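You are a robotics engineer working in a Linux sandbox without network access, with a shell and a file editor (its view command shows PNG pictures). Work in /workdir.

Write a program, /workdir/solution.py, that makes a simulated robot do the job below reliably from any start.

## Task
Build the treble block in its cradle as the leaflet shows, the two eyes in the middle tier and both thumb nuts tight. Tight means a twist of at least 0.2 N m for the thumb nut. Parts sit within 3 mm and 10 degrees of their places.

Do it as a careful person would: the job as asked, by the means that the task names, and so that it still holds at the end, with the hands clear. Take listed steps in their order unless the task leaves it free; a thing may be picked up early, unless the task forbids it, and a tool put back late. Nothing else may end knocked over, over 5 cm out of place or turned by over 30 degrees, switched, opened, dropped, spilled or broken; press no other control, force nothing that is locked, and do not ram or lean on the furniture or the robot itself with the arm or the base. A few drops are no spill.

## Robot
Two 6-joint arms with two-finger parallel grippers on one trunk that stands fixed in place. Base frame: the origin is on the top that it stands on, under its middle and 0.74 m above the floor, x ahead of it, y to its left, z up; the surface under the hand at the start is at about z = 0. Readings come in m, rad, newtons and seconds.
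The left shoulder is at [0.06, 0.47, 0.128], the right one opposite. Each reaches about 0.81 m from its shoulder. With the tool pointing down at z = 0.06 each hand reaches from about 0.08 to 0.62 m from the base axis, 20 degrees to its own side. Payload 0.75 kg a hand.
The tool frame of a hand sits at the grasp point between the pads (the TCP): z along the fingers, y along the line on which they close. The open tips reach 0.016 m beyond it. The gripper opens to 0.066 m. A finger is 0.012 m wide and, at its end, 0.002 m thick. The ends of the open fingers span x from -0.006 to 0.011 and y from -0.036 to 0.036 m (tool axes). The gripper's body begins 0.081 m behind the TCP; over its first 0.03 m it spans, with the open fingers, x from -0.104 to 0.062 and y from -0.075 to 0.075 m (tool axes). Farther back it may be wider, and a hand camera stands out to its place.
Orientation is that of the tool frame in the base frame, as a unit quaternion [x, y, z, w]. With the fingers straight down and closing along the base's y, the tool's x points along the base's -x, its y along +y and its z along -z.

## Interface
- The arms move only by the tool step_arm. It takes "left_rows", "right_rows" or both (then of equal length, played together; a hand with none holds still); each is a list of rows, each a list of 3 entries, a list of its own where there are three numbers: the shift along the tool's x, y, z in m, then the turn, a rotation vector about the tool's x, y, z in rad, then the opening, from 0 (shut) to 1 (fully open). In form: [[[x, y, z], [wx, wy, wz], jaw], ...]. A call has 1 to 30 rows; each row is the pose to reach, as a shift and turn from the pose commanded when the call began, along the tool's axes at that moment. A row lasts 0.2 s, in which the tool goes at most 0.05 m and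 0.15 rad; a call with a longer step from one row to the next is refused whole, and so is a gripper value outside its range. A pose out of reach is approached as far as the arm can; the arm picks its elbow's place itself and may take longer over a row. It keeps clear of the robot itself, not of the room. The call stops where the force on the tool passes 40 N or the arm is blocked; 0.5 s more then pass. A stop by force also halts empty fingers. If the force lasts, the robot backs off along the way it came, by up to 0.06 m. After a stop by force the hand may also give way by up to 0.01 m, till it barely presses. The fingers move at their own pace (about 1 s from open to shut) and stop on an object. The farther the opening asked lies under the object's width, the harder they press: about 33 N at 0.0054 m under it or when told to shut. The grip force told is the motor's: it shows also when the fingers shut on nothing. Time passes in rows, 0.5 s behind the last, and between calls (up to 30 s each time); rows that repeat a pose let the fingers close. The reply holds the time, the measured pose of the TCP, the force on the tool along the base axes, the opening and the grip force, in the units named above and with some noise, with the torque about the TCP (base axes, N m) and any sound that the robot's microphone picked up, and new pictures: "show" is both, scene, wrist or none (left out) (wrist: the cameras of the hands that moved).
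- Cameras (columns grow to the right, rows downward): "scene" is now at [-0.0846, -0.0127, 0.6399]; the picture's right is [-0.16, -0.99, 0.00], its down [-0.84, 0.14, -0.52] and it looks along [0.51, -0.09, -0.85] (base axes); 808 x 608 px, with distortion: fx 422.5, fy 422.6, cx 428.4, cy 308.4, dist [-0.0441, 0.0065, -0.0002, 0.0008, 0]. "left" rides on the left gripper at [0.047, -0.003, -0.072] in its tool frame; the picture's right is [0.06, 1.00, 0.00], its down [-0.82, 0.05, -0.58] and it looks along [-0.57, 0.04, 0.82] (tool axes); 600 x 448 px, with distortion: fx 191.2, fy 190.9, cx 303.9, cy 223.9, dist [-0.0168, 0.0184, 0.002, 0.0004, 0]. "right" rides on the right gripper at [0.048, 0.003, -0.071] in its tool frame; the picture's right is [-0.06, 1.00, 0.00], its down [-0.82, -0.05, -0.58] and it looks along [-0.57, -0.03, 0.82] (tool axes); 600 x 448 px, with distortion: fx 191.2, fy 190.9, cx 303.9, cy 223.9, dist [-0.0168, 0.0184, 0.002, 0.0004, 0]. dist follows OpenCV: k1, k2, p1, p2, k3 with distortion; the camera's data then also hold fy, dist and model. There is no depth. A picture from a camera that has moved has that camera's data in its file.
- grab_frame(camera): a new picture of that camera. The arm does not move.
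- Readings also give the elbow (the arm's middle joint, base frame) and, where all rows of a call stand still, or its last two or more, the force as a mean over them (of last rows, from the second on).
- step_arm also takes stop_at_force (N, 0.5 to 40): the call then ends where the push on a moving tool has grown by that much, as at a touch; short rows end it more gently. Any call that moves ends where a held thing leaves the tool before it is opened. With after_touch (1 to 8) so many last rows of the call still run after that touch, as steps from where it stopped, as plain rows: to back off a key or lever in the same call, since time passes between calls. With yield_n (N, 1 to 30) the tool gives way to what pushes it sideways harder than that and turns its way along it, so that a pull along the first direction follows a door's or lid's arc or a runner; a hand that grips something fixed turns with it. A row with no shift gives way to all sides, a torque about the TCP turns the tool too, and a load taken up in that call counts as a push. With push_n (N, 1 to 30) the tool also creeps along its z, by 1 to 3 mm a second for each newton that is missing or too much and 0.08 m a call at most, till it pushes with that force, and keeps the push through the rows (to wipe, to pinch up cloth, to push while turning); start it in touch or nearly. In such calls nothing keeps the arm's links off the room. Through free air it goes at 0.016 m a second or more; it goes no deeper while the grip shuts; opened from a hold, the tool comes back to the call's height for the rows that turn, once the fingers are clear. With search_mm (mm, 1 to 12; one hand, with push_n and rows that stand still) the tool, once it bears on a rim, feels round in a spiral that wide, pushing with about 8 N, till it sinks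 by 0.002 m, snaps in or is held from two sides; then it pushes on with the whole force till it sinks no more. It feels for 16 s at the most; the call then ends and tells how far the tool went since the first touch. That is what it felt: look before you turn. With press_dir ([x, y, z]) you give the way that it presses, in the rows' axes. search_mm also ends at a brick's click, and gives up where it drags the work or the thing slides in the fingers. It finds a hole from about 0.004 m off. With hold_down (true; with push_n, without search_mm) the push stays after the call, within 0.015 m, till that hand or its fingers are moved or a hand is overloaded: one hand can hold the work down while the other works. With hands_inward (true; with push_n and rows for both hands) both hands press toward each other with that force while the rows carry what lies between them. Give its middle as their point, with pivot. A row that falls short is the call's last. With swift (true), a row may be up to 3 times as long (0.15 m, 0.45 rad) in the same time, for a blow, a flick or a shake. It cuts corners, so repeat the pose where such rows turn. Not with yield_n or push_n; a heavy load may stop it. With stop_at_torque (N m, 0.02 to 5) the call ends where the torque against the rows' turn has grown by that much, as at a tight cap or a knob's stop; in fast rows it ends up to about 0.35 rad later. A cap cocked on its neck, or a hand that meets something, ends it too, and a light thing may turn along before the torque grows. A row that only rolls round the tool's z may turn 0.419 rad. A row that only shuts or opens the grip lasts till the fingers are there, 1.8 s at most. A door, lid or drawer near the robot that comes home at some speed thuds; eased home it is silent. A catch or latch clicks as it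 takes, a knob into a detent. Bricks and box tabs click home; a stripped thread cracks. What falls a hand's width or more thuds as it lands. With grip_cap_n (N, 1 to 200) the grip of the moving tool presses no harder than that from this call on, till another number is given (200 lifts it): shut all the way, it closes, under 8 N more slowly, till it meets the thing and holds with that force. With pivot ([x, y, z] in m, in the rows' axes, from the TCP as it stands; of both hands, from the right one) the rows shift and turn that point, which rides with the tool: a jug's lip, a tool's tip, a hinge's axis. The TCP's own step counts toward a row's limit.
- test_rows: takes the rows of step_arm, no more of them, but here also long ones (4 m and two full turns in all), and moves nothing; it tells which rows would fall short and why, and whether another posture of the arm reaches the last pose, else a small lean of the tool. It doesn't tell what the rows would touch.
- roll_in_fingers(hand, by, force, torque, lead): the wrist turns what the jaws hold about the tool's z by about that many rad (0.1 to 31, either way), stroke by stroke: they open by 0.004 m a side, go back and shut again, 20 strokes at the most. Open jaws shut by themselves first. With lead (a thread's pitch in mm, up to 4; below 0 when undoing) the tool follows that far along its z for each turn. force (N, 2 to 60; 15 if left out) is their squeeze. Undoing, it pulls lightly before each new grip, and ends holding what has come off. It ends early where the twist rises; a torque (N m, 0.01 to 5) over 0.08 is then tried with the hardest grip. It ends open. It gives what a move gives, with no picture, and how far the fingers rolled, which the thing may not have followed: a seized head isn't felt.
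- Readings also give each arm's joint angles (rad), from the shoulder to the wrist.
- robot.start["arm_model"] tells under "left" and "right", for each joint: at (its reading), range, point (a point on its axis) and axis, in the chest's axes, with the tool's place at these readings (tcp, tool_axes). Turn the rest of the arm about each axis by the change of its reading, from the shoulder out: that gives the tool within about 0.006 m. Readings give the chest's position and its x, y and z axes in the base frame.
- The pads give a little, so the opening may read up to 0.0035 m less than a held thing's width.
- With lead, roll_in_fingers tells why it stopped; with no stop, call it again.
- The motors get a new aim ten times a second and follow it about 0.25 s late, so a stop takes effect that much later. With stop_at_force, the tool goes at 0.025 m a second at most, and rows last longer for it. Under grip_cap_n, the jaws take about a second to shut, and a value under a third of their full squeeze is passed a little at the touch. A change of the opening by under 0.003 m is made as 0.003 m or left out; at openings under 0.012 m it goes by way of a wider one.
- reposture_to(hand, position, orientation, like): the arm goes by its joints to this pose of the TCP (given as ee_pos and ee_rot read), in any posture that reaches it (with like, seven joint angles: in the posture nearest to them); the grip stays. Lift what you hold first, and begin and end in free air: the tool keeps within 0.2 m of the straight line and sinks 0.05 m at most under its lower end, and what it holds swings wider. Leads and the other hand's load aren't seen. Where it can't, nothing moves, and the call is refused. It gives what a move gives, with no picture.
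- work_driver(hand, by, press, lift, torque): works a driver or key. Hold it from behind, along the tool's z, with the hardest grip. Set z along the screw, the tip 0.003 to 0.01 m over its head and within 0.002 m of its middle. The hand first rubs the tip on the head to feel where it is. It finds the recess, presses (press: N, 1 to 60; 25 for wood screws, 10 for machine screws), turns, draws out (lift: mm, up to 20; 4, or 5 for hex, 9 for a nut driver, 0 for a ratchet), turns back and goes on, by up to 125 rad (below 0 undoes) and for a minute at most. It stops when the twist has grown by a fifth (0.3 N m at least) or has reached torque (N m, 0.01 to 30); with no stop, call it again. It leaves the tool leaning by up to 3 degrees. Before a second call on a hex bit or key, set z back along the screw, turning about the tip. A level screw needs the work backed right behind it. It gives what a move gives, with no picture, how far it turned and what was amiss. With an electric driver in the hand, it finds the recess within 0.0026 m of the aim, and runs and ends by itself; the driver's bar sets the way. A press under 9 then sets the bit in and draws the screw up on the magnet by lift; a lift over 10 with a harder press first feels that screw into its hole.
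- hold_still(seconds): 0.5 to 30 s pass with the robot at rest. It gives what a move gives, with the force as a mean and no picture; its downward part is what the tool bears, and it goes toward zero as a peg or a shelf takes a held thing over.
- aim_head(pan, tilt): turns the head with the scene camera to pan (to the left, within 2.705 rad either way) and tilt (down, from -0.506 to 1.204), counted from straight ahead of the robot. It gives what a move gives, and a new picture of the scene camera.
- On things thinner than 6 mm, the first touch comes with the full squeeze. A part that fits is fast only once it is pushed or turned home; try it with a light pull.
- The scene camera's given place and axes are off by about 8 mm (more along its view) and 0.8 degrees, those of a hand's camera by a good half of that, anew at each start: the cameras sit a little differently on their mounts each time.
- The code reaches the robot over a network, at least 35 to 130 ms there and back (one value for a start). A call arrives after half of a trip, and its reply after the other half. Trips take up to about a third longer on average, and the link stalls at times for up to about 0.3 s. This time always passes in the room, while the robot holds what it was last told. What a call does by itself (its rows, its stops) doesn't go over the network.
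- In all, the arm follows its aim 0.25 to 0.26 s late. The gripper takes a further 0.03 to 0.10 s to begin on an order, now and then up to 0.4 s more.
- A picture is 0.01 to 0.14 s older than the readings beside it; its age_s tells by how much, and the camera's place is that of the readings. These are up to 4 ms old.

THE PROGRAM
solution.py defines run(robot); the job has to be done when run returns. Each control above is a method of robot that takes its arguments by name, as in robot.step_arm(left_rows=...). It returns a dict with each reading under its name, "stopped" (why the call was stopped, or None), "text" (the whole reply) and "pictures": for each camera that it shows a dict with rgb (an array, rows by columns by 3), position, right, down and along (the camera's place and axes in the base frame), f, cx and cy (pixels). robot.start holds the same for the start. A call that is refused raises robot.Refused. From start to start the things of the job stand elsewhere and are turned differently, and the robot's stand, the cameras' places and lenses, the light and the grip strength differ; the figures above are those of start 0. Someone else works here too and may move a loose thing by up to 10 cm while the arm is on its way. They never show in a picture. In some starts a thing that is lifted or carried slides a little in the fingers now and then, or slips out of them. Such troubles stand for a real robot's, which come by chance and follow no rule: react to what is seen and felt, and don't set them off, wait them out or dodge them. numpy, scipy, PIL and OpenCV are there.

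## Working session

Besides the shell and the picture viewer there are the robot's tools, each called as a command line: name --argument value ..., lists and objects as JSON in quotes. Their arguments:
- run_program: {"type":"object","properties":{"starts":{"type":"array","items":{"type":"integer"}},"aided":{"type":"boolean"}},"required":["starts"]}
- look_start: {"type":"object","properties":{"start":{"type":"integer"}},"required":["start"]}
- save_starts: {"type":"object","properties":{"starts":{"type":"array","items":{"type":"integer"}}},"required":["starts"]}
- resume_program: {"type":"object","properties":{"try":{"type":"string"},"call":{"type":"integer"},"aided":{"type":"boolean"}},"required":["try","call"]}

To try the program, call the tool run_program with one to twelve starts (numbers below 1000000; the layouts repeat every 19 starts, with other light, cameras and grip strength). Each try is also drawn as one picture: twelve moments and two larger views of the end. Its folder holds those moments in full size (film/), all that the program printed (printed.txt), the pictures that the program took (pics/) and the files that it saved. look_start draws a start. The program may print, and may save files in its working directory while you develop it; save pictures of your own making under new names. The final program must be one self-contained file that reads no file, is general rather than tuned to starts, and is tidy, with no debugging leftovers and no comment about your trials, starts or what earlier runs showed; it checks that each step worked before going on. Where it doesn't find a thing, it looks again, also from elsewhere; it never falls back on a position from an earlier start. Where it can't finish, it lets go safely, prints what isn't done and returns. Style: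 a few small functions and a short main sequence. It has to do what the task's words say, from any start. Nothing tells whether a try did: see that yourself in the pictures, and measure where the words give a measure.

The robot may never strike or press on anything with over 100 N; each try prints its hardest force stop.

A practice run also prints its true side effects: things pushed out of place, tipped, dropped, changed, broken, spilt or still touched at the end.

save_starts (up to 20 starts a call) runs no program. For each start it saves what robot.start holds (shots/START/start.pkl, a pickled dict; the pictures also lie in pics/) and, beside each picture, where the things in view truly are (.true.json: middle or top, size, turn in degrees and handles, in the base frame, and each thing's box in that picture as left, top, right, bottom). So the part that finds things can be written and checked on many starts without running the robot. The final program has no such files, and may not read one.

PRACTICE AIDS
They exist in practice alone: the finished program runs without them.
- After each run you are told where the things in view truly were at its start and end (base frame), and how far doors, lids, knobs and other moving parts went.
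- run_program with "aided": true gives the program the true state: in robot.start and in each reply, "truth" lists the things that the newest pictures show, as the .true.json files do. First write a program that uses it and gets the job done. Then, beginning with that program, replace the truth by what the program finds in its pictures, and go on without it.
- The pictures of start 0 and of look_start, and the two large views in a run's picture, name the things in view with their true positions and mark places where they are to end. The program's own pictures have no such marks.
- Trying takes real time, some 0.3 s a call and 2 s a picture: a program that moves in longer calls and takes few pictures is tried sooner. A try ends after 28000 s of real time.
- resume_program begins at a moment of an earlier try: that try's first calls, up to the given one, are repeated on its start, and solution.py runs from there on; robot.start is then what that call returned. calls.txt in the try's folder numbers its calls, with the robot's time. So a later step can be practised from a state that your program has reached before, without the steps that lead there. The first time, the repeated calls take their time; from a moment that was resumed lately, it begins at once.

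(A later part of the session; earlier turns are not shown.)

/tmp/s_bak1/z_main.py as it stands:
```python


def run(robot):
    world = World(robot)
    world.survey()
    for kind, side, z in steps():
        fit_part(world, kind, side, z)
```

```bash
cd /workdir && cat s/f_plan.py s/g_world.py
```

```text
# ---------------------------------------------------------------- room to move

SNUG, EASY, WIDE = 3, 9, 41  # by how many mm things are widened in the relief
CORNER = np.array([-0.25, -0.95])


class Relief:
    """How high everything stands, on a grid of 1 mm."""

    def __init__(self, things, table=TABLE, leaflet=None):
        height = np.zeros((1900, 1250), np.uint8)
        x, y = (CORNER[k] + np.arange(n) * MM for k, n in enumerate(height.shape[::-1]))
        height[(y < table[0, 1] - 0.06) | (y > table[1, 1] + 0.06)] = 100
        height[:, x > table[1, 0] + 0.01] = 255
        if leaflet is not None:
            rows = (y > leaflet[0, 1] - 0.012) & (y < leaflet[1, 1] + 0.012)
            height[rows] = np.maximum(height[rows], np.clip((x - leaflet[0, 0] + 0.008) * 1700, 0, 255))
        blocks = [(circle(0.06), 0.255)] + [(circle(0.104, *shoulder(side)[:2]), 0.17) for side in SIDES]
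        for thing in things:
            blocks += [(apply(thing.T, np.c_[p.loops[0], p.loops[0][:, 0] * 0 + p.z1])[:, :2], thing.T[2, 3] + p.z1)
                       for p in SHAPES[thing.kind]]
        for outline, top in sorted(blocks, key=lambda block: block[1]):
            cells = np.round((outline - CORNER) / MM).astype(np.int32)
            cv2.fillPoly(height, [cells], min(255, int(top / MM + 0.7)))
        self.maps = {n: cv2.dilate(height, cv2.getStructuringElement(cv2.MORPH_ELLIPSE if n < 20 else 0, (n, n)))
                     for n in (SNUG, EASY, WIDE)}

    def heights(self, points, width):
        cells = np.clip(((points[:, :2] - CORNER) / MM + 0.5).astype(int), 0, (1249, 1899))
        return self.maps[width][cells[:, 1], cells[:, 0]] * MM

    def clearance(self, points, width):
        return (points[:, 2] - self.heights(points, width)).min()

    def passes(self, points):
        """Whether the points are well clear, also of a low part that has been moved unseen."""
        return self.clearance(points, WIDE) > 0.012 and points[:, 2].min() > 0.024


# ---------------------------------------------------------------- choosing grips

PLAY, SHORT_OF_FLOOR, FARTHEST_DROP = 4 * MM, 1.5 * MM, 15 * MM
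TIPS = np.array([[-3.5, 0, 16], [8.5, 0, 16]]) * MM


class Grip:
    """A way to hold a part: the tool's pose in the part's frame, and the width between the pads."""

    def __init__(self, width, lean, x=0, yaw=0, z=0, cost=0.0, pinch=(2.5, 0, 10)):
        R = turn(2, yaw) @ turn(1, -np.radians(lean)) @ DOWN
        at = (np.array([x, 0, 0]) - R @ pinch) * MM
        self.tool = pose(R, (at[0], at[1], z * MM + SHORT_OF_FLOOR - (TIPS @ R[2]).min()))
        self.width, self.cost = width * MM, cost + ((lean + 5) / 22) ** 2
        self.opening = min(OPENING, self.width + 2 * PLAY)
        self.cloud = HAND_POINTS + HAND_SPREAD * self.opening


def make_grips():
    leans, ends, sides = range(-35, 26, 10), (0, np.pi), (np.pi / 2, -np.pi / 2)
    plate = [Grip(58, lean, x, cost=abs(x) / 10) for lean in leans for x in (0, 12, -12)]
    corners = [Grip(53.6, lean, -9, yaw, cost=2) for lean in leans for yaw in ends]
    return {
        "bolted cheek": [Grip(12, lean, 0, yaw, 70) for lean in leans for yaw in np.radians(range(-90, 90, 30))],
        "partition": plate, "strapped cheek": plate, "large eye": corners,
        "wooden spacer": corners + [Grip(28, lean, 3, yaw) for lean in leans for yaw in sides],
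        "small eye": corners + [Grip(53.4, lean, 15.7, yaw) for lean in leans for yaw in sides],
        "bush": [Grip(19.4, lean) for lean in leans], "sheave": [Grip(51.7, lean) for lean in leans],
        "nut": [Grip(25.2, lean, z=2.5, pinch=(0, 0, 10)) for lean in (-35, -25, -15, 0, 15, 25)],
    }


GRIPS = make_grips()


class Seat:
    """Where a part is to go, counted from the thing that takes it, and the heights at which it has to thread on."""

    def __init__(self, T, base=None, rims=(0.0,)):
        self.T, self.base, self.rims = T, base, rims

    def place(self, height=0.0):
        return (self.base.T if self.base else np.eye(4)) @ shifted(self.T, UP * height)

    def turned(self, yaw):
        return Seat(self.T @ flat(yaw=yaw), self.base, self.rims)


class Way:
    """The easiest way for an arm to come down on a part at T with a grip, of all that look alike."""

    def __init__(self, arm, grip, kind, T, relief, rise, may_drop=0.0):
        self.arm, self.grip, self.cost = arm, grip, np.inf
        if gap(T, pose(p=shoulder(arm.side))) > 0.74:
            return
        for yaw in np.arange(LOOKS_ALIKE[kind]) * 2 * np.pi / LOOKS_ALIKE[kind]:
            tool = T @ flat(yaw=yaw) @ grip.tool
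            low, high = (inverse(shifted(tool, UP * h), arm.side) - arm.offsets.value for h in (0, rise))
            room = min(room_to_limits(low), room_to_limits(high))
            if room < 0.02 or abs(high - low).max() > 1:
                continue
            cost = 0.15 / (room + 0.03) + 0.5 * low[3] ** 2 + 0.05 * low[5] ** 2
            if cost < self.cost:
                hand = apply(tool, grip.cloud)
                drop, brush = (max(0, -relief.clearance(hand, width)) for width in (SNUG, EASY))
                cost += drop / 0.004 + min(brush / 0.006, 3)
                if drop <= may_drop and cost < self.cost:
                    self.cost, self.yaw, self.drop = cost, yaw, drop


def cheapest(ways, count):
    return sorted((way for way in ways if way.cost < np.inf), key=lambda way: way.cost + way.grip.cost)[:count]


def free_spots(relief, kind, givers, takers):
    """Bare places on the table, those that suit both arms first."""
    radius = max(np.linalg.norm(prism.loops[0], axis=1).max() for prism in SHAPES[kind])
    spots = np.mgrid[0.13:0.56:0.015, -0.42:0.43:0.015].reshape(2, -1).T
    spots = np.array([s for s in spots if not relief.heights(s + circle(min(radius, 0.03) - 0.005), WIDE).any()])
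    strain = sum((np.hypot(*(spots - shoulder(ways[0].arm.side)[:2]).T) - 0.38) ** 4 for ways in (givers, takers))
    chosen = []
    for spot in spots[np.argsort(strain)]:
        if all(np.hypot(*(spot - other)) > 0.025 for other in chosen):
            chosen.append(spot)
    return chosen[:16]


def plan_stopover(relief, kind, givers, takers):
    """Where one hand can lay a part down so that it can be taken anew: cost, way to take, way to put, seat."""
    best = (np.inf,)
    outline = np.vstack([prism.rims[::4, :3] for prism in SHAPES[kind]])
    for spot in free_spots(relief, kind, givers, takers):
        for yaw in np.arange(0, 2 * np.pi / LOOKS_ALIKE[kind], np.pi / 6):
            T = flat(*spot, yaw)
            if not relief.heights(apply(T, outline), EASY).any():
                onward = min(Way(w.arm, w.grip, kind, T, relief, HOVER).cost + w.cost + w.grip.cost for w in takers)
                for take in givers if onward < best[0] else ():
                    put = Way(take.arm, take.grip, kind, T, relief, HOVER)
                    cost = take.cost + take.grip.cost + put.cost + onward
                    best = min(best, (cost, take, put, Seat(T)), key=lambda plan: plan[0])
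    return best


HOVER, STOPOVER = 0.04, 2.0


def plan_move(world, things, seat, barred):
    """The next move that brings one of these like things nearer the seat: way to take, way to put, seat."""
    kind, relief, takes, puts = things[0].kind, world.relief(), [], {}
    rise = seat.rims[0] + 0.016
    for arm in world.arms:
        for grip in GRIPS[kind]:
            if kind != "nut" or grip.tool[2, 2] < -0.999:
                puts[arm, grip] = Way(arm, grip, kind, seat.place(), relief, rise, FARTHEST_DROP)
    for thing in things:
        around = world.relief(without=thing)
        for arm in world.arms:
            for grip in GRIPS[kind]:
                spare = SHAPES[kind][0].z1 - apply(grip.tool, TIPS)[:, 2].min() - 4 * MM
                takes.append(Way(arm, grip, kind, thing.T, around, HOVER, max(0, spare)))
                takes[-1].thing = thing
                takes[-1].cost += 1.5 * barred.count((arm, grip))
    direct = [(take.cost + take.grip.cost + puts[take.arm, take.grip].cost, take, puts[take.arm, take.grip], seat)
              for take in takes if (take.arm, take.grip) in puts]
    best = min(direct, key=lambda plan: plan[0], default=(np.inf,))
    givers, takers = cheapest(takes, 5), cheapest(puts.values(), 3)
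    if givers and takers and best[0] > STOPOVER + 1 + sum(w.cost + w.grip.cost for w in (givers[0], takers[0])):
        cost, *stopover = plan_stopover(relief, kind, givers, takers)
        best = min(best, (cost + STOPOVER, *stopover), key=lambda plan: plan[0])
    if best[0] == np.inf:
        raise Trouble(f"no way was found to bring a {kind} to its place")
    print("plan", kind, "%.1f" % best[0], best[1].arm.side, "direct" if best[3] is seat else "stopover", "w %.0f lean %.0f drop %.0f" % (best[1].grip.width / MM, np.degrees(np.arcsin(-best[1].grip.tool[2, 0])), best[2].drop / MM), "take %.1f put %.1f" % (best[1].cost, best[2].cost), best[1].thing.T[:2, 3].round(2))  #DBG
    return best[1:]

# ---------------------------------------------------------------- looking

STOCK = {"cradle": 1, "bolted cheek": 1, "partition": 2, "strapped cheek": 1, "wooden spacer": 4,
         "small eye": 1, "large eye": 1, "bush": 3, "sheave": 3, "nut": 2}
TWINS = {"bush": "nut", "nut": "bush", "small eye": "large eye", "large eye": "small eye"}
# Turn toward the middle, radius, height, lean, side lean and roll of the tool for each calibration picture.
SWEEP = ((0.1, 0.46, 0.18, 0.0, 0.0, 0.0), (0.15, 0.3, 0.17, -0.2, 0.2, 0.9), (0.6, 0.27, 0.21, 0.1, 0.0, -0.7),
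         (1.15, 0.3, 0.17, -0.1, -0.2, 0.2), (1.2, 0.47, 0.17, 0.1, 0.0, 1.5), (0.9, 0.5, 0.17, 0.25, 0.0, 2.6),
         (0.8, 0.38, 0.24, 0.3, 0.3, 1.0), (1.0, 0.5, 0.17, 0.45, -0.1, -0.1), (0.95, 0.52, 0.16, 0.2, 0.1, -1.3),
         (0.6, 0.46, 0.17, 0.1, -0.3, -2.4), (0.45, 0.38, 0.2, 0.4, -0.3, -0.6))


class World:
    """The arms, the things on the table, and the looking that keeps both known."""

    def __init__(self, robot):
        self.robot, self.belief, self.head = robot, Belief(), Camera("scene")
        self.arms = [Arm(robot, side) for side in SIDES]
        self.things, self.table, self.leaflet = [], TABLE, None
        self.errors = [self.head.error] + [error for arm in self.arms for error in arm.errors]
        for error in self.errors:
            self.belief.doubt(error, error.sigma)

    def loose(self, kind=None):
        return [t for t in self.things if not t.built and not t.holder and kind in (None, t.kind)]

    def one(self, kind):
        if kind in self.missing():
            raise Trouble(f"the {kind} was not found")
        return next(thing for thing in self.things if thing.kind == kind)

    def relief(self, without=None):
        return Relief([t for t in self.things if not t.holder and t is not without], self.table, self.leaflet)

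    def park(self, arm):
        q = np.array([0.1 * SIDES[arm.side], -0.3, 1.6, 0, 1.7, 0])
        if abs(arm.goal - q).max() > 0.01:
            arm.travel(q, self.relief())

    def view(self, camera, reply):
        """The camera's picture, less what the hands, the arms and the leaflet hide."""
        view, back = camera.view(reply), inv(camera.place())
        ball = np.vstack([np.eye(3), -np.eye(3)]) * 0.055
        for arm in self.arms:
            hand = apply(back @ arm.tool(), HAND_POINTS + HAND_SPREAD * arm.width)
            pieces = [hand[HAND_SPREAD[:, 1] > 0], hand[HAND_SPREAD[:, 1] < 0]]
            if arm is not camera.arm:
                at = chain(arm.q, arm.side)[2]
                joints = [at[0] * [1, 1, 0], at[0], at[2], at[3]]
                pieces += [hand[HAND_SPREAD[:, 1] == 0]]
                pieces += [apply(back, np.vstack([a + ball, b + ball])) for a, b in zip(joints, joints[1:])]
            for piece in pieces:
                if (piece[:, 2] > 0.01).any():
                    view.cover(piece[piece[:, 2] > 0.01], 4)
        if self.leaflet is not None:
            sheet = apply(back, np.vstack([np.linspace(a, b, 9) for a in self.leaflet for b in self.leaflet]))
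            if (sheet[:, 2] > 0.01).any():
                view.cover(sheet[sheet[:, 2] > 0.01], 3)
        return view

    def sightings(self, view, camera, known=(), least=0.38):
        """What the picture shows on the table besides the known things: kind, pose and quality, best first."""
        table, found = TableMap(view, camera.place(), self.table), []
        for thing in known:
            table.strike(thing.kind, thing.place())
        for kind, T, score in table.things(STOCK):
            fits = [(k, *fit_on_table(view, camera.place(), k, T)) for k in {kind, TWINS.get(kind, kind)}]
            kind, T, share = max(fits, key=lambda fit: fit[2])
            if share > least and share + score > least + 0.6:
                found.append((kind, T, share + score))
        return sorted(found, key=lambda sighting: -sighting[2])

    def missing(self):
        return [kind for kind, n in STOCK.items() if sum(thing.kind == kind for thing in self.things) < n]

    def add(self, sightings):
        for kind, T, quality in sightings:
            if kind in self.missing() and all(gap(T, thing.place()) > 0.015 for thing in self.loose()):
                print("add", kind, T[:2, 3].round(3), "%.2f" % quality) if len(self.belief.P) > 170 else 0  #DBG
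                self.things.append(Thing(kind, T))
                self.belief.doubt(self.things[-1], LYING)

    def drift(self, arm):
        """What the last picture told about this arm's local error fades as the hand moves on."""
        move = untwist(inv(arm.pictured) @ forward(arm.q, arm.side))
        keep = 0.95 * np.exp(-np.linalg.norm(move[:3]) / 0.15 - np.linalg.norm(move[3:]) / 0.7)
        arm.local.value, arm.pictured = arm.local.value * keep, forward(arm.q, arm.side)
        self.belief.doubt(arm.local, arm.local.sigma * np.sqrt(1 - keep ** 2), keep)

    def edges_in(self, view, camera, things):
        """The visible edges of each of these things."""
        back, eye = inv(camera.place()), camera.place()[:3, 3]
        near = [(t, back @ t.place()) for t in self.things
                if camera.arm is None or np.linalg.norm(t.place()[:3, 3] - eye) < 0.42]
        edges = {}
        for thing, T in near:
            if thing in things:
                others = [(t.kind, at) for t, at in near if t is not thing and
                          (t.holder or gap(t.place(), thing.place()) < (0.25 if t.kind == "bolted cheek" else 0.12))]
                edges[thing] = visible_edges(view, thing.kind, T, others)
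        return {thing: e for thing, e in edges.items() if len(e) >= 25}

    def track(self, view, camera, things, reach=4):
        """Fits the things' edges in the picture. Returns for each thing in sight the share of edges that fit."""
        edges, shares = self.edges_in(view, camera, things), {}
        shifts = {}
        for thing, e in edges.items():
            T = inv(camera.place()) @ thing.place()
            uv, normal = view.across(apply(T, e[:, :3]), e[:, 3:] @ T[:3, :3].T)[:2]
            shift, score = view.best_shift(uv, normal, reach)
            if score > 0.12:
                shifts[thing] = (e[:, :3].mean(0), view.pixels(apply(T, e[:, :3].mean(0))) + shift)

        def evidence(step):
            back, found = inv(camera.place()), []
            if step is None:
                return [(t, *spot_evidence(view, back @ t.place(), *spot, 1.5)) for t, spot in shifts.items()]
            if step == 2.5:
                edges.update(self.edges_in(view, camera, shifts))
            for thing in shifts:
                H, g, shares[thing] = edge_evidence(view, edges[thing], back @ thing.place(), step)
                if step > 2.5 or shares[thing] > 0.35:
                    found.append((thing, H, g))
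            return found

        self.belief.update(camera, evidence, (None, 4, 3, 2.5, 2, 1.5))
        return {thing: shares.get(thing, 0) for thing in edges}

    def look(self, arm, also=(), reach=4):
        """Takes in the picture of the arm's last move. Returns the share of fitting edges of each thing in sight."""
        self.drift(arm)
        arm.view = self.view(arm.camera, arm.reply)
        things = [t for t in self.things if not t.built or t.kind == "bolted cheek" or t in also]
        shares = self.track(arm.view, arm.camera, things, reach)
        self.debug(arm, shares)  #DBG
        return shares

    def take_stock(self, view, camera, shares):
        """Forgets the loose things that have left their places and adds those that turn up. Tells if any has."""
        before = list(self.things)
        for thing in self.loose():
            if shares.get(thing, 1) < 0.3 and self.in_plain_sight(view, camera, thing):
                print("gone", thing.kind, thing.T[:2, 3].round(3), shares[thing])  #DBG
                self.things.remove(thing)
        for kind, T, quality in self.sightings(view, camera, self.things):
            unseen = [t for t in self.loose(kind) if shares.get(t, 0) < 0.3 and 0.015 < gap(T, t.T) < 0.12]
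            if unseen and quality > 1.3 and kind not in self.missing():
                print("moved", kind, unseen[0].T[:2, 3].round(3), "%.2f" % quality)  #DBG
                self.things.remove(unseen[0])
            self.add([(kind, T, quality)])
        return self.things != before

    def in_plain_sight(self, view, camera, thing):
        edges = self.edges_in(view, camera, [thing]).get(thing, ())
        near = camera.arm is None or np.linalg.norm(thing.T[:3, 3] - camera.place()[:3, 3]) < 0.25
        return near and thing.kind != "cradle" and len(edges) > 0.4 * sum(len(p.rims) for p in SHAPES[thing.kind])

    def recount(self):
        """Looks over the table with the head, and with the hands while a part is missing."""
        view = self.overview()
        self.take_stock(view, self.head, self.track(view, self.head, self.loose()))
        for arm in self.arms:
            for q in self.sweep(arm):
                if self.missing():
                    arm.travel(q, self.relief(), show=True)
                    shares = self.look(arm)
                    self.take_stock(arm.view, arm.camera, shares)
            self.park(arm)

    def sweep(self, arm):
        """Joint angles from which the hand's camera sees its half of the table, turned all sorts of ways."""
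        relief, sign = self.relief(), -SIDES[arm.side]
        for heading, radius, height, lean, side_lean, roll in SWEEP:
            R = turn(2, sign * heading)
            T = pose(R @ turn(1, -lean) @ turn(0, sign * side_lean) @ DOWN @ turn(2, sign * roll),
                     shoulder(arm.side) * [1, 1, 0] + R[:, 0] * radius + UP * height)
            q = inverse(T, arm.side)
            if room_to_limits(q) > 0 and relief.clearance(apply(T, arm.cloud()), WIDE) > 0.025:
                yield q

    def overview(self):
        for arm in self.arms:
            self.park(arm)
        return self.view(self.head, self.robot.aim_head(pan=0.0, tilt=1.0))

    def pin_down(self, view, camera):
        """Pairs what a hand camera shows with the things, under the shift that most pairs share."""
        found = self.sightings(view, camera, least=0.3)
        pairs = [(thing, T) for kind, T, _ in found for thing in self.loose(kind) if gap(T, thing.T) < 0.07]
        shifts = np.array([T[:2, 3] - thing.T[:2, 3] for thing, T in pairs]).reshape(-1, 2)
        votes = [np.exp(-((shifts - s) ** 2).sum(1) / 0.015 ** 2).sum() - 10 * np.hypot(*s) for s in shifts]
        back, middle = inv(camera.place()), UP * SIGHT_LEVEL
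        spots = [(thing, view.pixels(apply(back @ T, middle))) for (thing, T), s in zip(pairs, shifts)
                 if np.hypot(*(s - shifts[np.argmax(votes)])) < 0.02]
        return spots

    def take_spots(self, view, camera, spots):
        self.belief.update(camera, lambda _: [
            (t, *spot_evidence(view, inv(camera.place()) @ t.T, UP * SIGHT_LEVEL, uv, 2)) for t, uv in spots], range(3))

    def survey(self):
        """Finds the things with the head, then calibrates the arms on them."""
        view = self.overview()
        self.table, self.leaflet = TableMap(view, self.head.place()).furniture()
        view.cover(apply(inv(self.head.place()), self.leaflet), 3)
        self.add(self.sightings(view, self.head))
        print("table", self.table.ravel().round(3), self.leaflet[:2, :2].ravel().round(3), self.missing())  #DBG
        self.track(view, self.head, self.things)
        shots = [(self.head, view, None)]
        for arm in self.arms:
            for q in self.sweep(arm):
                arm.travel(q, self.relief(), show=True)
                self.drift(arm)
                view = self.view(arm.camera, arm.reply)
                self.take_spots(view, arm.camera, self.pin_down(view, arm.camera))
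                shots.append((arm.camera, view, arm.q))
            self.park(arm)
        for reach in (5, 3):
            self.calibrate(shots, reach)
        self.recount()

    def calibrate(self, shots, reach):
        """Goes through the pictures anew, by their edges, starting from what they have given so far."""
        for error in self.errors:
            self.belief.doubt(error, error.sigma)
        for thing in self.things:
            self.belief.doubt(thing, LYING)
        now = [arm.q for arm in self.arms]
        for camera, view, q in shots:
            if camera.arm:
                camera.arm.set_joints(q)
                self.drift(camera.arm)
            shares = self.track(view, camera, self.things, reach)
            print("poor", camera.name, " ".join(f"{s:.2f}" for s in shares.values())) if reach < 4 and np.mean(list(shares.values())) < 0.75 else 0  #DBG
        for arm, q in zip(self.arms, now):
            arm.set_joints(q)
            reach < 4 and print(arm.side, *[(e.value * 1e3).round(1) for e in arm.errors])  #DBG
```

```bash
cd /workdir && cat s/h_work.py s/z_main.py w/log2.py
```

```text
# ---------------------------------------------------------------- the leaflet's steps

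LEFT, MIDDLE, RIGHT = 1, 0, -1
TIER, PARTITION, THREAD_START = 17 * MM, 10 * MM, 102 * MM


def steps():
    """Kind, place along the block and height over the bolted cheek's underside, in the leaflet's order."""
    found, z = [("bolted cheek", MIDDLE, 0)], CHEEK_TOP
    for left, right, lid in (("wooden spacer", "wooden spacer", "partition"), ("small eye", "large eye", "partition"),
                             ("wooden spacer", "wooden spacer", "strapped cheek")):
        found += [(left, LEFT, z), (right, RIGHT, z), ("bush", MIDDLE, z), ("sheave", MIDDLE, z), (lid, MIDDLE, z + TIER)]
        z += TIER + PARTITION
    return found + [("nut", LEFT, THREAD_START), ("nut", RIGHT, THREAD_START)]


def seat_for(world, kind, side, z):
    if kind == "bolted cheek":
        return Seat(flat(z=BOARD), world.one("cradle"), (6 * MM,))
    cheek = world.one("bolted cheek")
    T = flat(yaw=np.pi * (side * cheek.T[1, 0] < 0)) @ flat(abs(side) * BOLT * MM, z=z)
    if kind == "nut":  # at the end of its reach the hand has to lean a little
        away = min((((cheek.T @ T)[:3, 3] - shoulder(s)) * [1, 1, 0] for s in SIDES), key=np.linalg.norm)
        lean = np.cross(away, UP) * max(0, 1 - 0.552 / np.linalg.norm(away)) / HAND
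        T = T @ twist(np.r_[0, 0, 0, lean @ (cheek.T @ T)[:3, :3]])
    rims = {"nut": (STUD_TOP - z,), "bush": (POST_TOP - z,), "sheave": (POST_TOP - z, 16 * MM)}
    return Seat(T, cheek, rims.get(kind, (STUD_TOP - z, POST_TOP - z)))


# ---------------------------------------------------------------- taking and putting

def offset(thing, T):
    """How far the thing is from T: sideways at the worse of its ends, upward, and by its tilt."""
    reach = 0.046 if LOOKS_ALIKE[thing.kind] == 2 else 0.007 * (LOOKS_ALIKE[thing.kind] == 1)
    seen = inv(T) @ thing.place()
    ends = apply(seen, np.array([[reach, 0, 0], [-reach, 0, 0]]))
    return np.hypot(ends[:, 0] - [reach, -reach], ends[:, 1]).max(), seen[2, 3], np.arccos(min(1, seen[2, 2]))


def pick(world, way):
    """Takes the part and lifts it."""
    arm, thing = way.arm, way.thing
    hold = flat(yaw=way.yaw, z=way.drop) @ way.grip.tool
    arm.jaw = way.grip.opening
    arm.travel(arm.joints_for(shifted(thing.T @ hold, UP * (HOVER + 0.015))), world.relief())
    for height in (HOVER, 0, 0, 0, 0):
        arm.come_down(shifted(thing.T @ hold, UP * height), 0.015 if height else 0.03, show=True)
        shares = world.look(arm)
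        if shares.get(thing, 0) < 0.35:
            world.things.remove(thing)
            raise Trouble(f"the {thing.kind} is not where it was")
        if height and world.take_stock(arm.view, arm.camera, shares):
            raise Trouble("things have been moved")
        miss = arm.tool()[:3, 3] - (thing.T @ hold)[:3, 3]
        print("  pick", (miss / MM - UP * height / MM).round(1), "share %.2f" % shares[thing])  #DBG
        if np.hypot(*miss[:2]) < 2 * MM and miss[2] < 1.5 * MM:
            break
    else:
        raise Trouble(f"the fingers do not get round the {thing.kind}")
    way.origin = arm.tool()
    arm.set_jaw(0)
    print("  width %.1f of %.1f" % (arm.width / MM, way.grip.width / MM), arm.reply[arm.side + "_grasp_force"])  #DBG
    if not -5 * MM < arm.width - way.grip.width < 2 * MM:
        world.things.remove(thing)
        raise Trouble(f"the {thing.kind} is not between the fingers")
    world.belief.attach(thing, arm)
    world.belief.doubt(thing, spread((1.5, 1.5, 0.2), (8, 8, 50)), keep=1)
    arm.line(shifted(arm.tool(arm.goal), UP * 0.03), show=True)
    thing.share = shares[thing]
    watch_load(world, arm, reach=7)
    print("  in hand", (untwist(hold @ thing.T) * 1e3).round(1))  #DBG


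def watch_load(world, arm, reach=4):
    """Takes in a picture of what the hand holds, which may have slid since the last one."""
    thing = arm.load
    world.belief.doubt(thing, adjoint(inv(thing.T)) * spread(0.1, (2, 5, 2)), keep=1)
    share = world.look(arm, reach=reach).get(thing, 0)
    if share < 0.8 * thing.share:
        world.belief.doubt(thing, adjoint(inv(thing.T)) * spread((4, 0.5, 4), (15, 120, 30)), keep=1)
        before = thing.T  #DBG
        for wide in (20, 6):
            world.track(arm.view, arm.camera, [thing], wide)
        print("slid?", thing.kind, "%.2f %.2f" % (thing.share, share), (untwist(thing.T @ inv(before)) * 1e3).round(1))  #DBG
        share = world.look(arm).get(thing, 0)
    if share < 0.45:
        raise Trouble(f"the {thing.kind} has slipped")
    thing.share = share


def line_up(world, arm, seat, height, tolerance):
    """Comes down to this height over the seat, again and again, till the part is right above it."""
    for attempt in range(10):
        arm.come_down(seat.place(height) @ inv(arm.load.T), 0.01, show=True)
        watch_load(world, arm)
        print("  line %.0f" % (height / MM), (untwist(inv(seat.place(height)) @ arm.load.place()) * 1e3).round(1), "%.2f" % arm.load.share)  #DBG
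        aside, _, tilt = offset(arm.load, seat.place(height))
        if aside < tolerance * (1 + attempt / 6) and tilt < 0.03:
            return
    raise Trouble(f"the {arm.load.kind} cannot be lined up")


def lower(world, arm, seat, height):
    """Lowers the part to this height over its seat, by steps short enough to press but lightly if it catches."""
    start = offset(arm.load, seat.place())[1]
    for step in np.linspace(start, height, int(abs(start - height) / 0.02) + 2)[1:]:
        arm.line(seat.place(step) @ inv(arm.load.T), step=4 * MM)
        print("  lower %.0f" % (step / MM), (untwist(inv(seat.place(step)) @ arm.load.place()) * 1e3).round(1), np.round(arm.reply[arm.side + "_contact_force"], 1))  #DBG
        if offset(arm.load, seat.place(step))[1] > 2.5 * MM:
            arm.settle()
            print("  settle", (untwist(inv(seat.place(step)) @ arm.load.place()) * 1e3).round(1), np.round(arm.reply[arm.side + "_contact_force"], 1))  #DBG
        for radius in (2.5 * MM, 4.5 * MM):
            if offset(arm.load, seat.place(step))[1] > 3.5 * MM:
                before = offset(arm.load, seat.place(step))[1]  #DBG
                arm.wiggle(radius, show=True)
                watch_load(world, arm)
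                print("wiggle", arm.load.kind, "%.0f %.1f" % (step / MM, before / MM), (untwist(inv(seat.place(step)) @ arm.load.place()) * 1e3).round(1), np.round(arm.reply[arm.side + "_contact_force"], 1))  #DBG
        _, high, tilt = offset(arm.load, seat.place(step))
        if high > 3.5 * MM or tilt > 0.05:
            return False
    return True


def thread_on(world, arm, seat, drop):
    """Brings the held part over its seat, past each rim, and down."""
    above = seat.place(seat.rims[0] + 0.02) @ inv(arm.load.T)
    aside = (shoulder(arm.side) * [1, 0.3, 0] - above[:3, 3]) * [1, 1, 0]
    arm.travel(arm.joints_for(shifted(above, 0.06 * aside / np.linalg.norm(aside) + UP * 0.012)), world.relief(), show=True)
    watch_load(world, arm)
    for attempt in range(8):
        height = offset(arm.load, seat.place())[1]
        ahead = [rim for rim in seat.rims if rim - 6.5 * MM < height]
        if ahead:
            if ahead[0] < seat.rims[0] and height > ahead[0] + 0.02:
                lower(world, arm, seat, ahead[0] + 0.014)
            line_up(world, arm, seat, ahead[0] + 4 * MM, 2 * MM if seat.base is None else MM if ahead[1:] else 0.6 * MM)
            height = max(drop, ahead[0] - 10 * MM)
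            if lower(world, arm, seat, height) and height == drop:
                return
        elif lower(world, arm, seat, drop) or offset(arm.load, seat.place())[1] < FARTHEST_DROP:
            return
        else:
            arm.line(seat.place(offset(arm.load, seat.place())[1] + 5 * MM) @ inv(arm.load.T))
    raise Trouble(f"the {arm.load.kind} catches on its way down")


def let_go(world, arm, opening, T):
    """Opens the hand on a part that is to lie at T, and makes sure that it stays there as the hand rises."""
    thing, low = arm.load, arm.tool(arm.goal)
    arm.set_jaw(opening)
    thing.holder = arm.load = None
    for attempt in range(3):
        thing.T = T
        world.belief.doubt(thing, spread((1, 1, 2), (20, 20, 40)))
        arm.line(shifted(low, UP * 0.014), show=True)
        share = world.look(arm).get(thing, 0)
        aside, high, tilt = offset(thing, T)
        print("  put", (untwist(inv(T) @ thing.T) * 1e3).round(1), "share %.2f" % share)  #DBG
        if share > 0.5 and high < 2.5 * MM and tilt < 0.05:
            return
        print("not seated", thing.kind, (untwist(inv(T) @ thing.T) * 1e3).round(1), "share %.2f" % share)  #DBG
        arm.wiggle(3 * MM)
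        arm.line(low)
    raise Trouble(f"the {thing.kind} does not lie in its place")


def put(world, way, seat):
    arm, thing = way.arm, way.arm.load
    thread_on(world, arm, seat, way.drop)
    if seat.base and thing.kind != "bolted cheek":
        world.belief.doubt(seat.base, spread((0.5, 0.5, 0), (0.5, 0.5, 8)), keep=1)
    if seat.base and thing.kind == "nut":
        screw_on(world, way, thing, seat)
    else:
        let_go(world, arm, way.grip.opening, seat.place())
    thing.built = seat.base is not None
    if not thing.built:
        thing.T = upright(thing.T)
        world.belief.doubt(thing, LYING)
    arm.line(shifted(arm.tool(arm.goal), UP * (seat.rims[0] + 0.012)), step=0.015)


# ---------------------------------------------------------------- the thumb nuts

STROKE, TIGHT, WRIST_FRICTION = 2.7, 0.2, 0.055


def grip_anew(world, way, nut, angle):
    """Opens the fingers, turns the wrist back, and centres the hand on the nut. Tells if the nut is in sight."""
    arm = way.arm
    arm.jaw = way.grip.opening
    arm.roll(angle, 0.41, show=True)
    world.belief.doubt(nut, spread((0.6, 0.6, 1), (5, 5, 0)), keep=1)
    share = world.look(arm, reach=6).get(nut, 0)
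    miss = arm.tool()[:3, 3] - nut.T[:3, 3] - UP * way.grip.tool[2, 3]
    print("  regrip", (miss / MM).round(1), "share %.2f" % share, "z %.1f" % (nut.T[2, 3] / MM))  #DBG
    if np.hypot(*miss[:2]) > 1.5 * MM or abs(miss[2]) > 2.5 * MM:
        arm.come_down(pose(arm.tool(arm.goal)[:3, :3], arm.tool()[:3, 3] - miss), 0.006)
    return share > 0.35


def run_down(arm, run):
    """One stroke of the wrist, slower near the end of the thread. Tells if a twist has ended it."""
    arm.jaw = 0
    arm.sink(0.7 * MM if run > 0.5 * MM else 2 * MM)
    try:
        arm.roll(STROKE, 0.41 if run < 2.8 * MM else 0.21, stop_at_torque=0.75 * TIGHT)
    except Stopped:
        return True
    return False


def tighten(arm):
    """Turns on slowly till the fingers slip. Returns the twist that they have put on the nut."""
    arm.jaw, twists = 0, []
    for _ in range(7):
        arm.roll(arm.command[5] + 0.04, 0.05)
        twists.append(-np.dot(arm.reply[arm.side + "_wrist_torque"], arm.tool()[:3, 2]) - WRIST_FRICTION)
        print("  twist %.2f lag %.0f w %.1f" % (twists[-1], (arm.command[5] - arm.q[5]) * 1e3, arm.width / MM), (arm.tool()[:3, 3] / MM).round(1), arm.reply[arm.side + "_grasp_force"])  #DBG
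    return np.convolve(twists, np.ones(3) / 3, "valid").max()


def screw_on(world, way, nut, seat):
    """Runs a nut that sits on its stud down the thread, stroke by stroke, and tightens it."""
    arm, resists, twists = way.arm, False, [0]
    nut.T = upright(nut.place(), nut.place()[2, 3])
    nut.holder = arm.load = None
    world.belief.doubt(nut, spread(1, (10, 10, 0)))
    for stroke in range(20):
        if arm.jaw > 0 or stroke:
            felt = abs(arm.width - way.grip.width) < 4 * MM
            if not grip_anew(world, way, nut, 0.17 * len(twists) - 0.17 - STROKE) and not felt:
                raise Trouble("the nut is not on its stud")
        run = seat.place()[2, 3] - nut.T[2, 3]
        if resists and run > 2.5 * MM:
            twists.append(tighten(arm))
            resists = twists[-1] > TIGHT / 2
        else:
            resists = run_down(arm, run)
        print("  stroke", stroke, resists, "q %.2f lag %.0f w %.1f" % (arm.q[5], (arm.command[5] - arm.q[5]) * 1e3, arm.width / MM), arm.reply[arm.side + "_contact_force"], arm.reply[arm.side + "_wrist_torque"])  #DBG
        if max(twists) > TIGHT * (1.4 if len(twists) < 5 else 1.1):
            print("tight after", stroke, "%.1f" % (run / MM), np.round(twists[1:], 2), arm.reply[arm.side + "_grasp_force"])  #DBG
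            arm.set_jaw(way.grip.opening)
            return
    raise Failure("the nut does not get tight")


# ---------------------------------------------------------------- after a mishap

def free_hand(world, way):
    """Lays what the hand still holds back where it was taken, opens the hand, and raises it."""
    arm, thing = way.arm, way.thing
    if arm.load:
        arm.set_jaw(0)
        if arm.width > 5 * MM:
            arm.travel(arm.joints_for(shifted(way.origin, UP * HOVER)), world.relief())
            arm.come_down(shifted(way.origin, UP * 2 * MM), 0.02)
        thing.T = thing.place()
        thing.holder = arm.load = None
        world.things.remove(thing)
    arm.set_jaw(max(way.grip.opening, arm.width + PLAY))
    arm.travel(arm.raised(arm.goal, 0.03), world.relief(), show=True)


def find_on_posts(world, way, seat):
    """Looks for a part that has left the hand over its seat: it lies there, or has stuck on its way down."""
    arm, thing = way.arm, way.thing

    def share_at(height):
        thing.T = seat.place(height)
        edges = world.edges_in(arm.view, arm.camera, [thing]).get(thing)
        return 0 if edges is None else edge_evidence(arm.view, edges, inv(arm.camera.place()) @ thing.T, 2)[2]

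    world.things += [thing] * (thing not in world.things)
    thing.T = seat.place(max(np.arange(0, seat.rims[0] + 0.003, 0.002), key=share_at))
    world.belief.doubt(thing, spread((1, 1, 2), (40, 40, 40)))
    share = world.track(arm.view, arm.camera, [thing]).get(thing, 0)
    aside, high, tilt = offset(thing, seat.place())
    print("on posts?", thing.kind, "%.2f" % share, (untwist(inv(seat.place()) @ thing.T) * 1e3).round(1))  #DBG
    if share < 0.5:
        world.things.remove(thing)
    elif thing.kind == "nut":
        screw_on(world, way, thing, seat)
        thing.built = True
    else:
        thing.built = aside < 3 * MM and high < 2.5 * MM and tilt < 0.05


def recover(world, way, seat):
    """Frees the hand and finds out where things are now."""
    arm, thing = way.arm, way.thing
    for attempt in range(3):
        try:
            free_hand(world, way)
            break
        except Stopped as trouble:
            print(trouble)
    else:
        raise Trouble(f"the {arm.side} hand does not get free")
    shares = world.look(arm)
    if gap(thing.T, seat.place()) < 0.02 and not thing.built:
        find_on_posts(world, way, seat)
    else:
        world.take_stock(arm.view, arm.camera, shares)
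    if world.missing():
        world.recount()


def fit_part(world, kind, side, z):
    """Brings a part of this kind to its seat, by way of the table where one grip will not do."""
    in_work, barred = [], []
    for attempt in range(9):
        if not world.loose(kind):
            world.recount()
        things = [thing for thing in in_work if thing in world.loose()] or world.loose(kind)
        if not things:
            raise Trouble(f"no {kind} was found")
        seat = seat_for(world, kind, side, z)
        take, give, to = plan_move(world, things, seat, barred)
        in_work = [take.thing]
        try:
            for arm in world.arms:
                if arm is not take.arm:
                    world.park(arm)
            pick(world, take)
            put(world, give, to.turned(give.yaw - take.yaw))
        except Trouble as trouble:
            print("Trying again, as", trouble)
            barred.append((take.arm, take.grip))
            recover(world, take, seat.turned(give.yaw - take.yaw))
        if take.thing.built:
            return
    raise Trouble(f"the {kind} cannot be got into its place")


def leave(world):
    """Opens the hands and takes them clear."""
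    for arm in world.arms:
        try:
            arm.load = None
            arm.set_jaw(arm.width + 2 * PLAY)
            world.park(arm)
        except Stopped as trouble:
            print(trouble)


def run(robot):
    world, to_do = World(robot), steps()
    try:
        world.survey()
        while to_do:
            fit_part(world, *to_do[0])
            to_do.pop(0)
        print("The block is built and both nuts are tight.")
    except (Failure, robot.Refused) as trouble:
        print(f"Stopped, as {trouble}. Not fitted:", ", ".join(step[0] for step in to_do))
    leave(world)

# ---- dev wrapper
import pickle as _pk, io as _io, time as _tm
np.set_printoptions(precision=3, suppress=True, linewidth=170)
class Logged:
    def __init__(s, robot):
        s._r=robot; s.start=robot.start; s.Refused=robot.Refused; s.log=[('start',{},s._strip(robot.start),None)]; s.base=0
    def _strip(s,r):
        r=dict(r)
        r['pictures']={c:{k:(cv2.imencode('.png',v,[cv2.IMWRITE_PNG_COMPRESSION,1])[1] if k=='rgb' else v) for k,v in p.items()} for c,p in r.get('pictures',{}).items()}
        return r
    def __getattr__(s,name):
        f=getattr(s._r,name)
        def call(**kw):
            r=f(**kw); s.log.append((name,kw,s._strip(r),None)); return r
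        return call
CLASSES={k:v for k,v in globals().items() if isinstance(v,type)}
LOOKS=[]; STATES={}; DETAIL=[]
def _debug(w,arm,shares):
    cam=arm.camera.place()
    LOOKS.append((len(w.robot.log)-1 if hasattr(w.robot,'log') else 0,arm.side,cam,[(t.kind,t.place(),shares.get(t),bool(t.holder),t.built) for t in w.things],cv2.imencode('.png',arm.view.free)[1],arm.tool()))
World.debug=_debug
class _P(_pk.Pickler):
    def persistent_id(s,o):
        if isinstance(o,Logged): return 'robot'
        if isinstance(o,View): return 'none'
        if isinstance(o,dict) and 'pictures' in o: return 'reply'
        if isinstance(o,type) and CLASSES.get(o.__name__) is o: return o.__name__
class _U(_pk.Unpickler):
    def persistent_load(s,n): return {'robot':ROBOT,'none':None,'reply':ROBOT.start}[n] if n in('robot','none','reply') else CLASSES[n]
_fit=fit_part; _steps=steps; _print=print
def print(*a):
    line=' '.join(map(str,a)); DETAIL.append(f'[{ROBOT.base+len(ROBOT.log)-1} L{len(LOOKS)-1}] {line}')
    if not line.startswith(('  ','plan','left [','right [','table','poor')): _print(DETAIL[-1])
def fit_part(world,*step):
    f=_io.BytesIO(); _P(f).dump(world); k=_steps().index(step); STATES[k]=(ROBOT.base+len(ROBOT.log)-1,f.getvalue()); print('  STEP',k,step[0])
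    return _fit(world,*step)
_run=run
def run(robot):
    global ROBOT,World,steps
    ROBOT=Logged(robot); t=_tm.time()
    if robot.start['t']>0:
        ROBOT.base,blob=RESUME; w=_U(_io.BytesIO(blob)).load(); w.survey=lambda:None; World=lambda r:w; steps=lambda:_steps()[RESUME_STEP:]
        for a in w.arms: a.read(robot.start)
        type(w).survey=lambda s:None; del w.survey
    try: _run(ROBOT)
    except Trouble as e: print('TROUBLE',e)
    finally:
        _pk.dump(ROBOT.log,open('log.pkl','wb')); _pk.dump(LOOKS,open('looks.pkl','wb')); _pk.dump(STATES,open('states.pkl','wb'))
        open('detail.txt','w').write('\n'.join(DETAIL)+'\n'); _print('real %.0f cpu %.0f'%(_tm.time()-t,_tm.process_time()))
```

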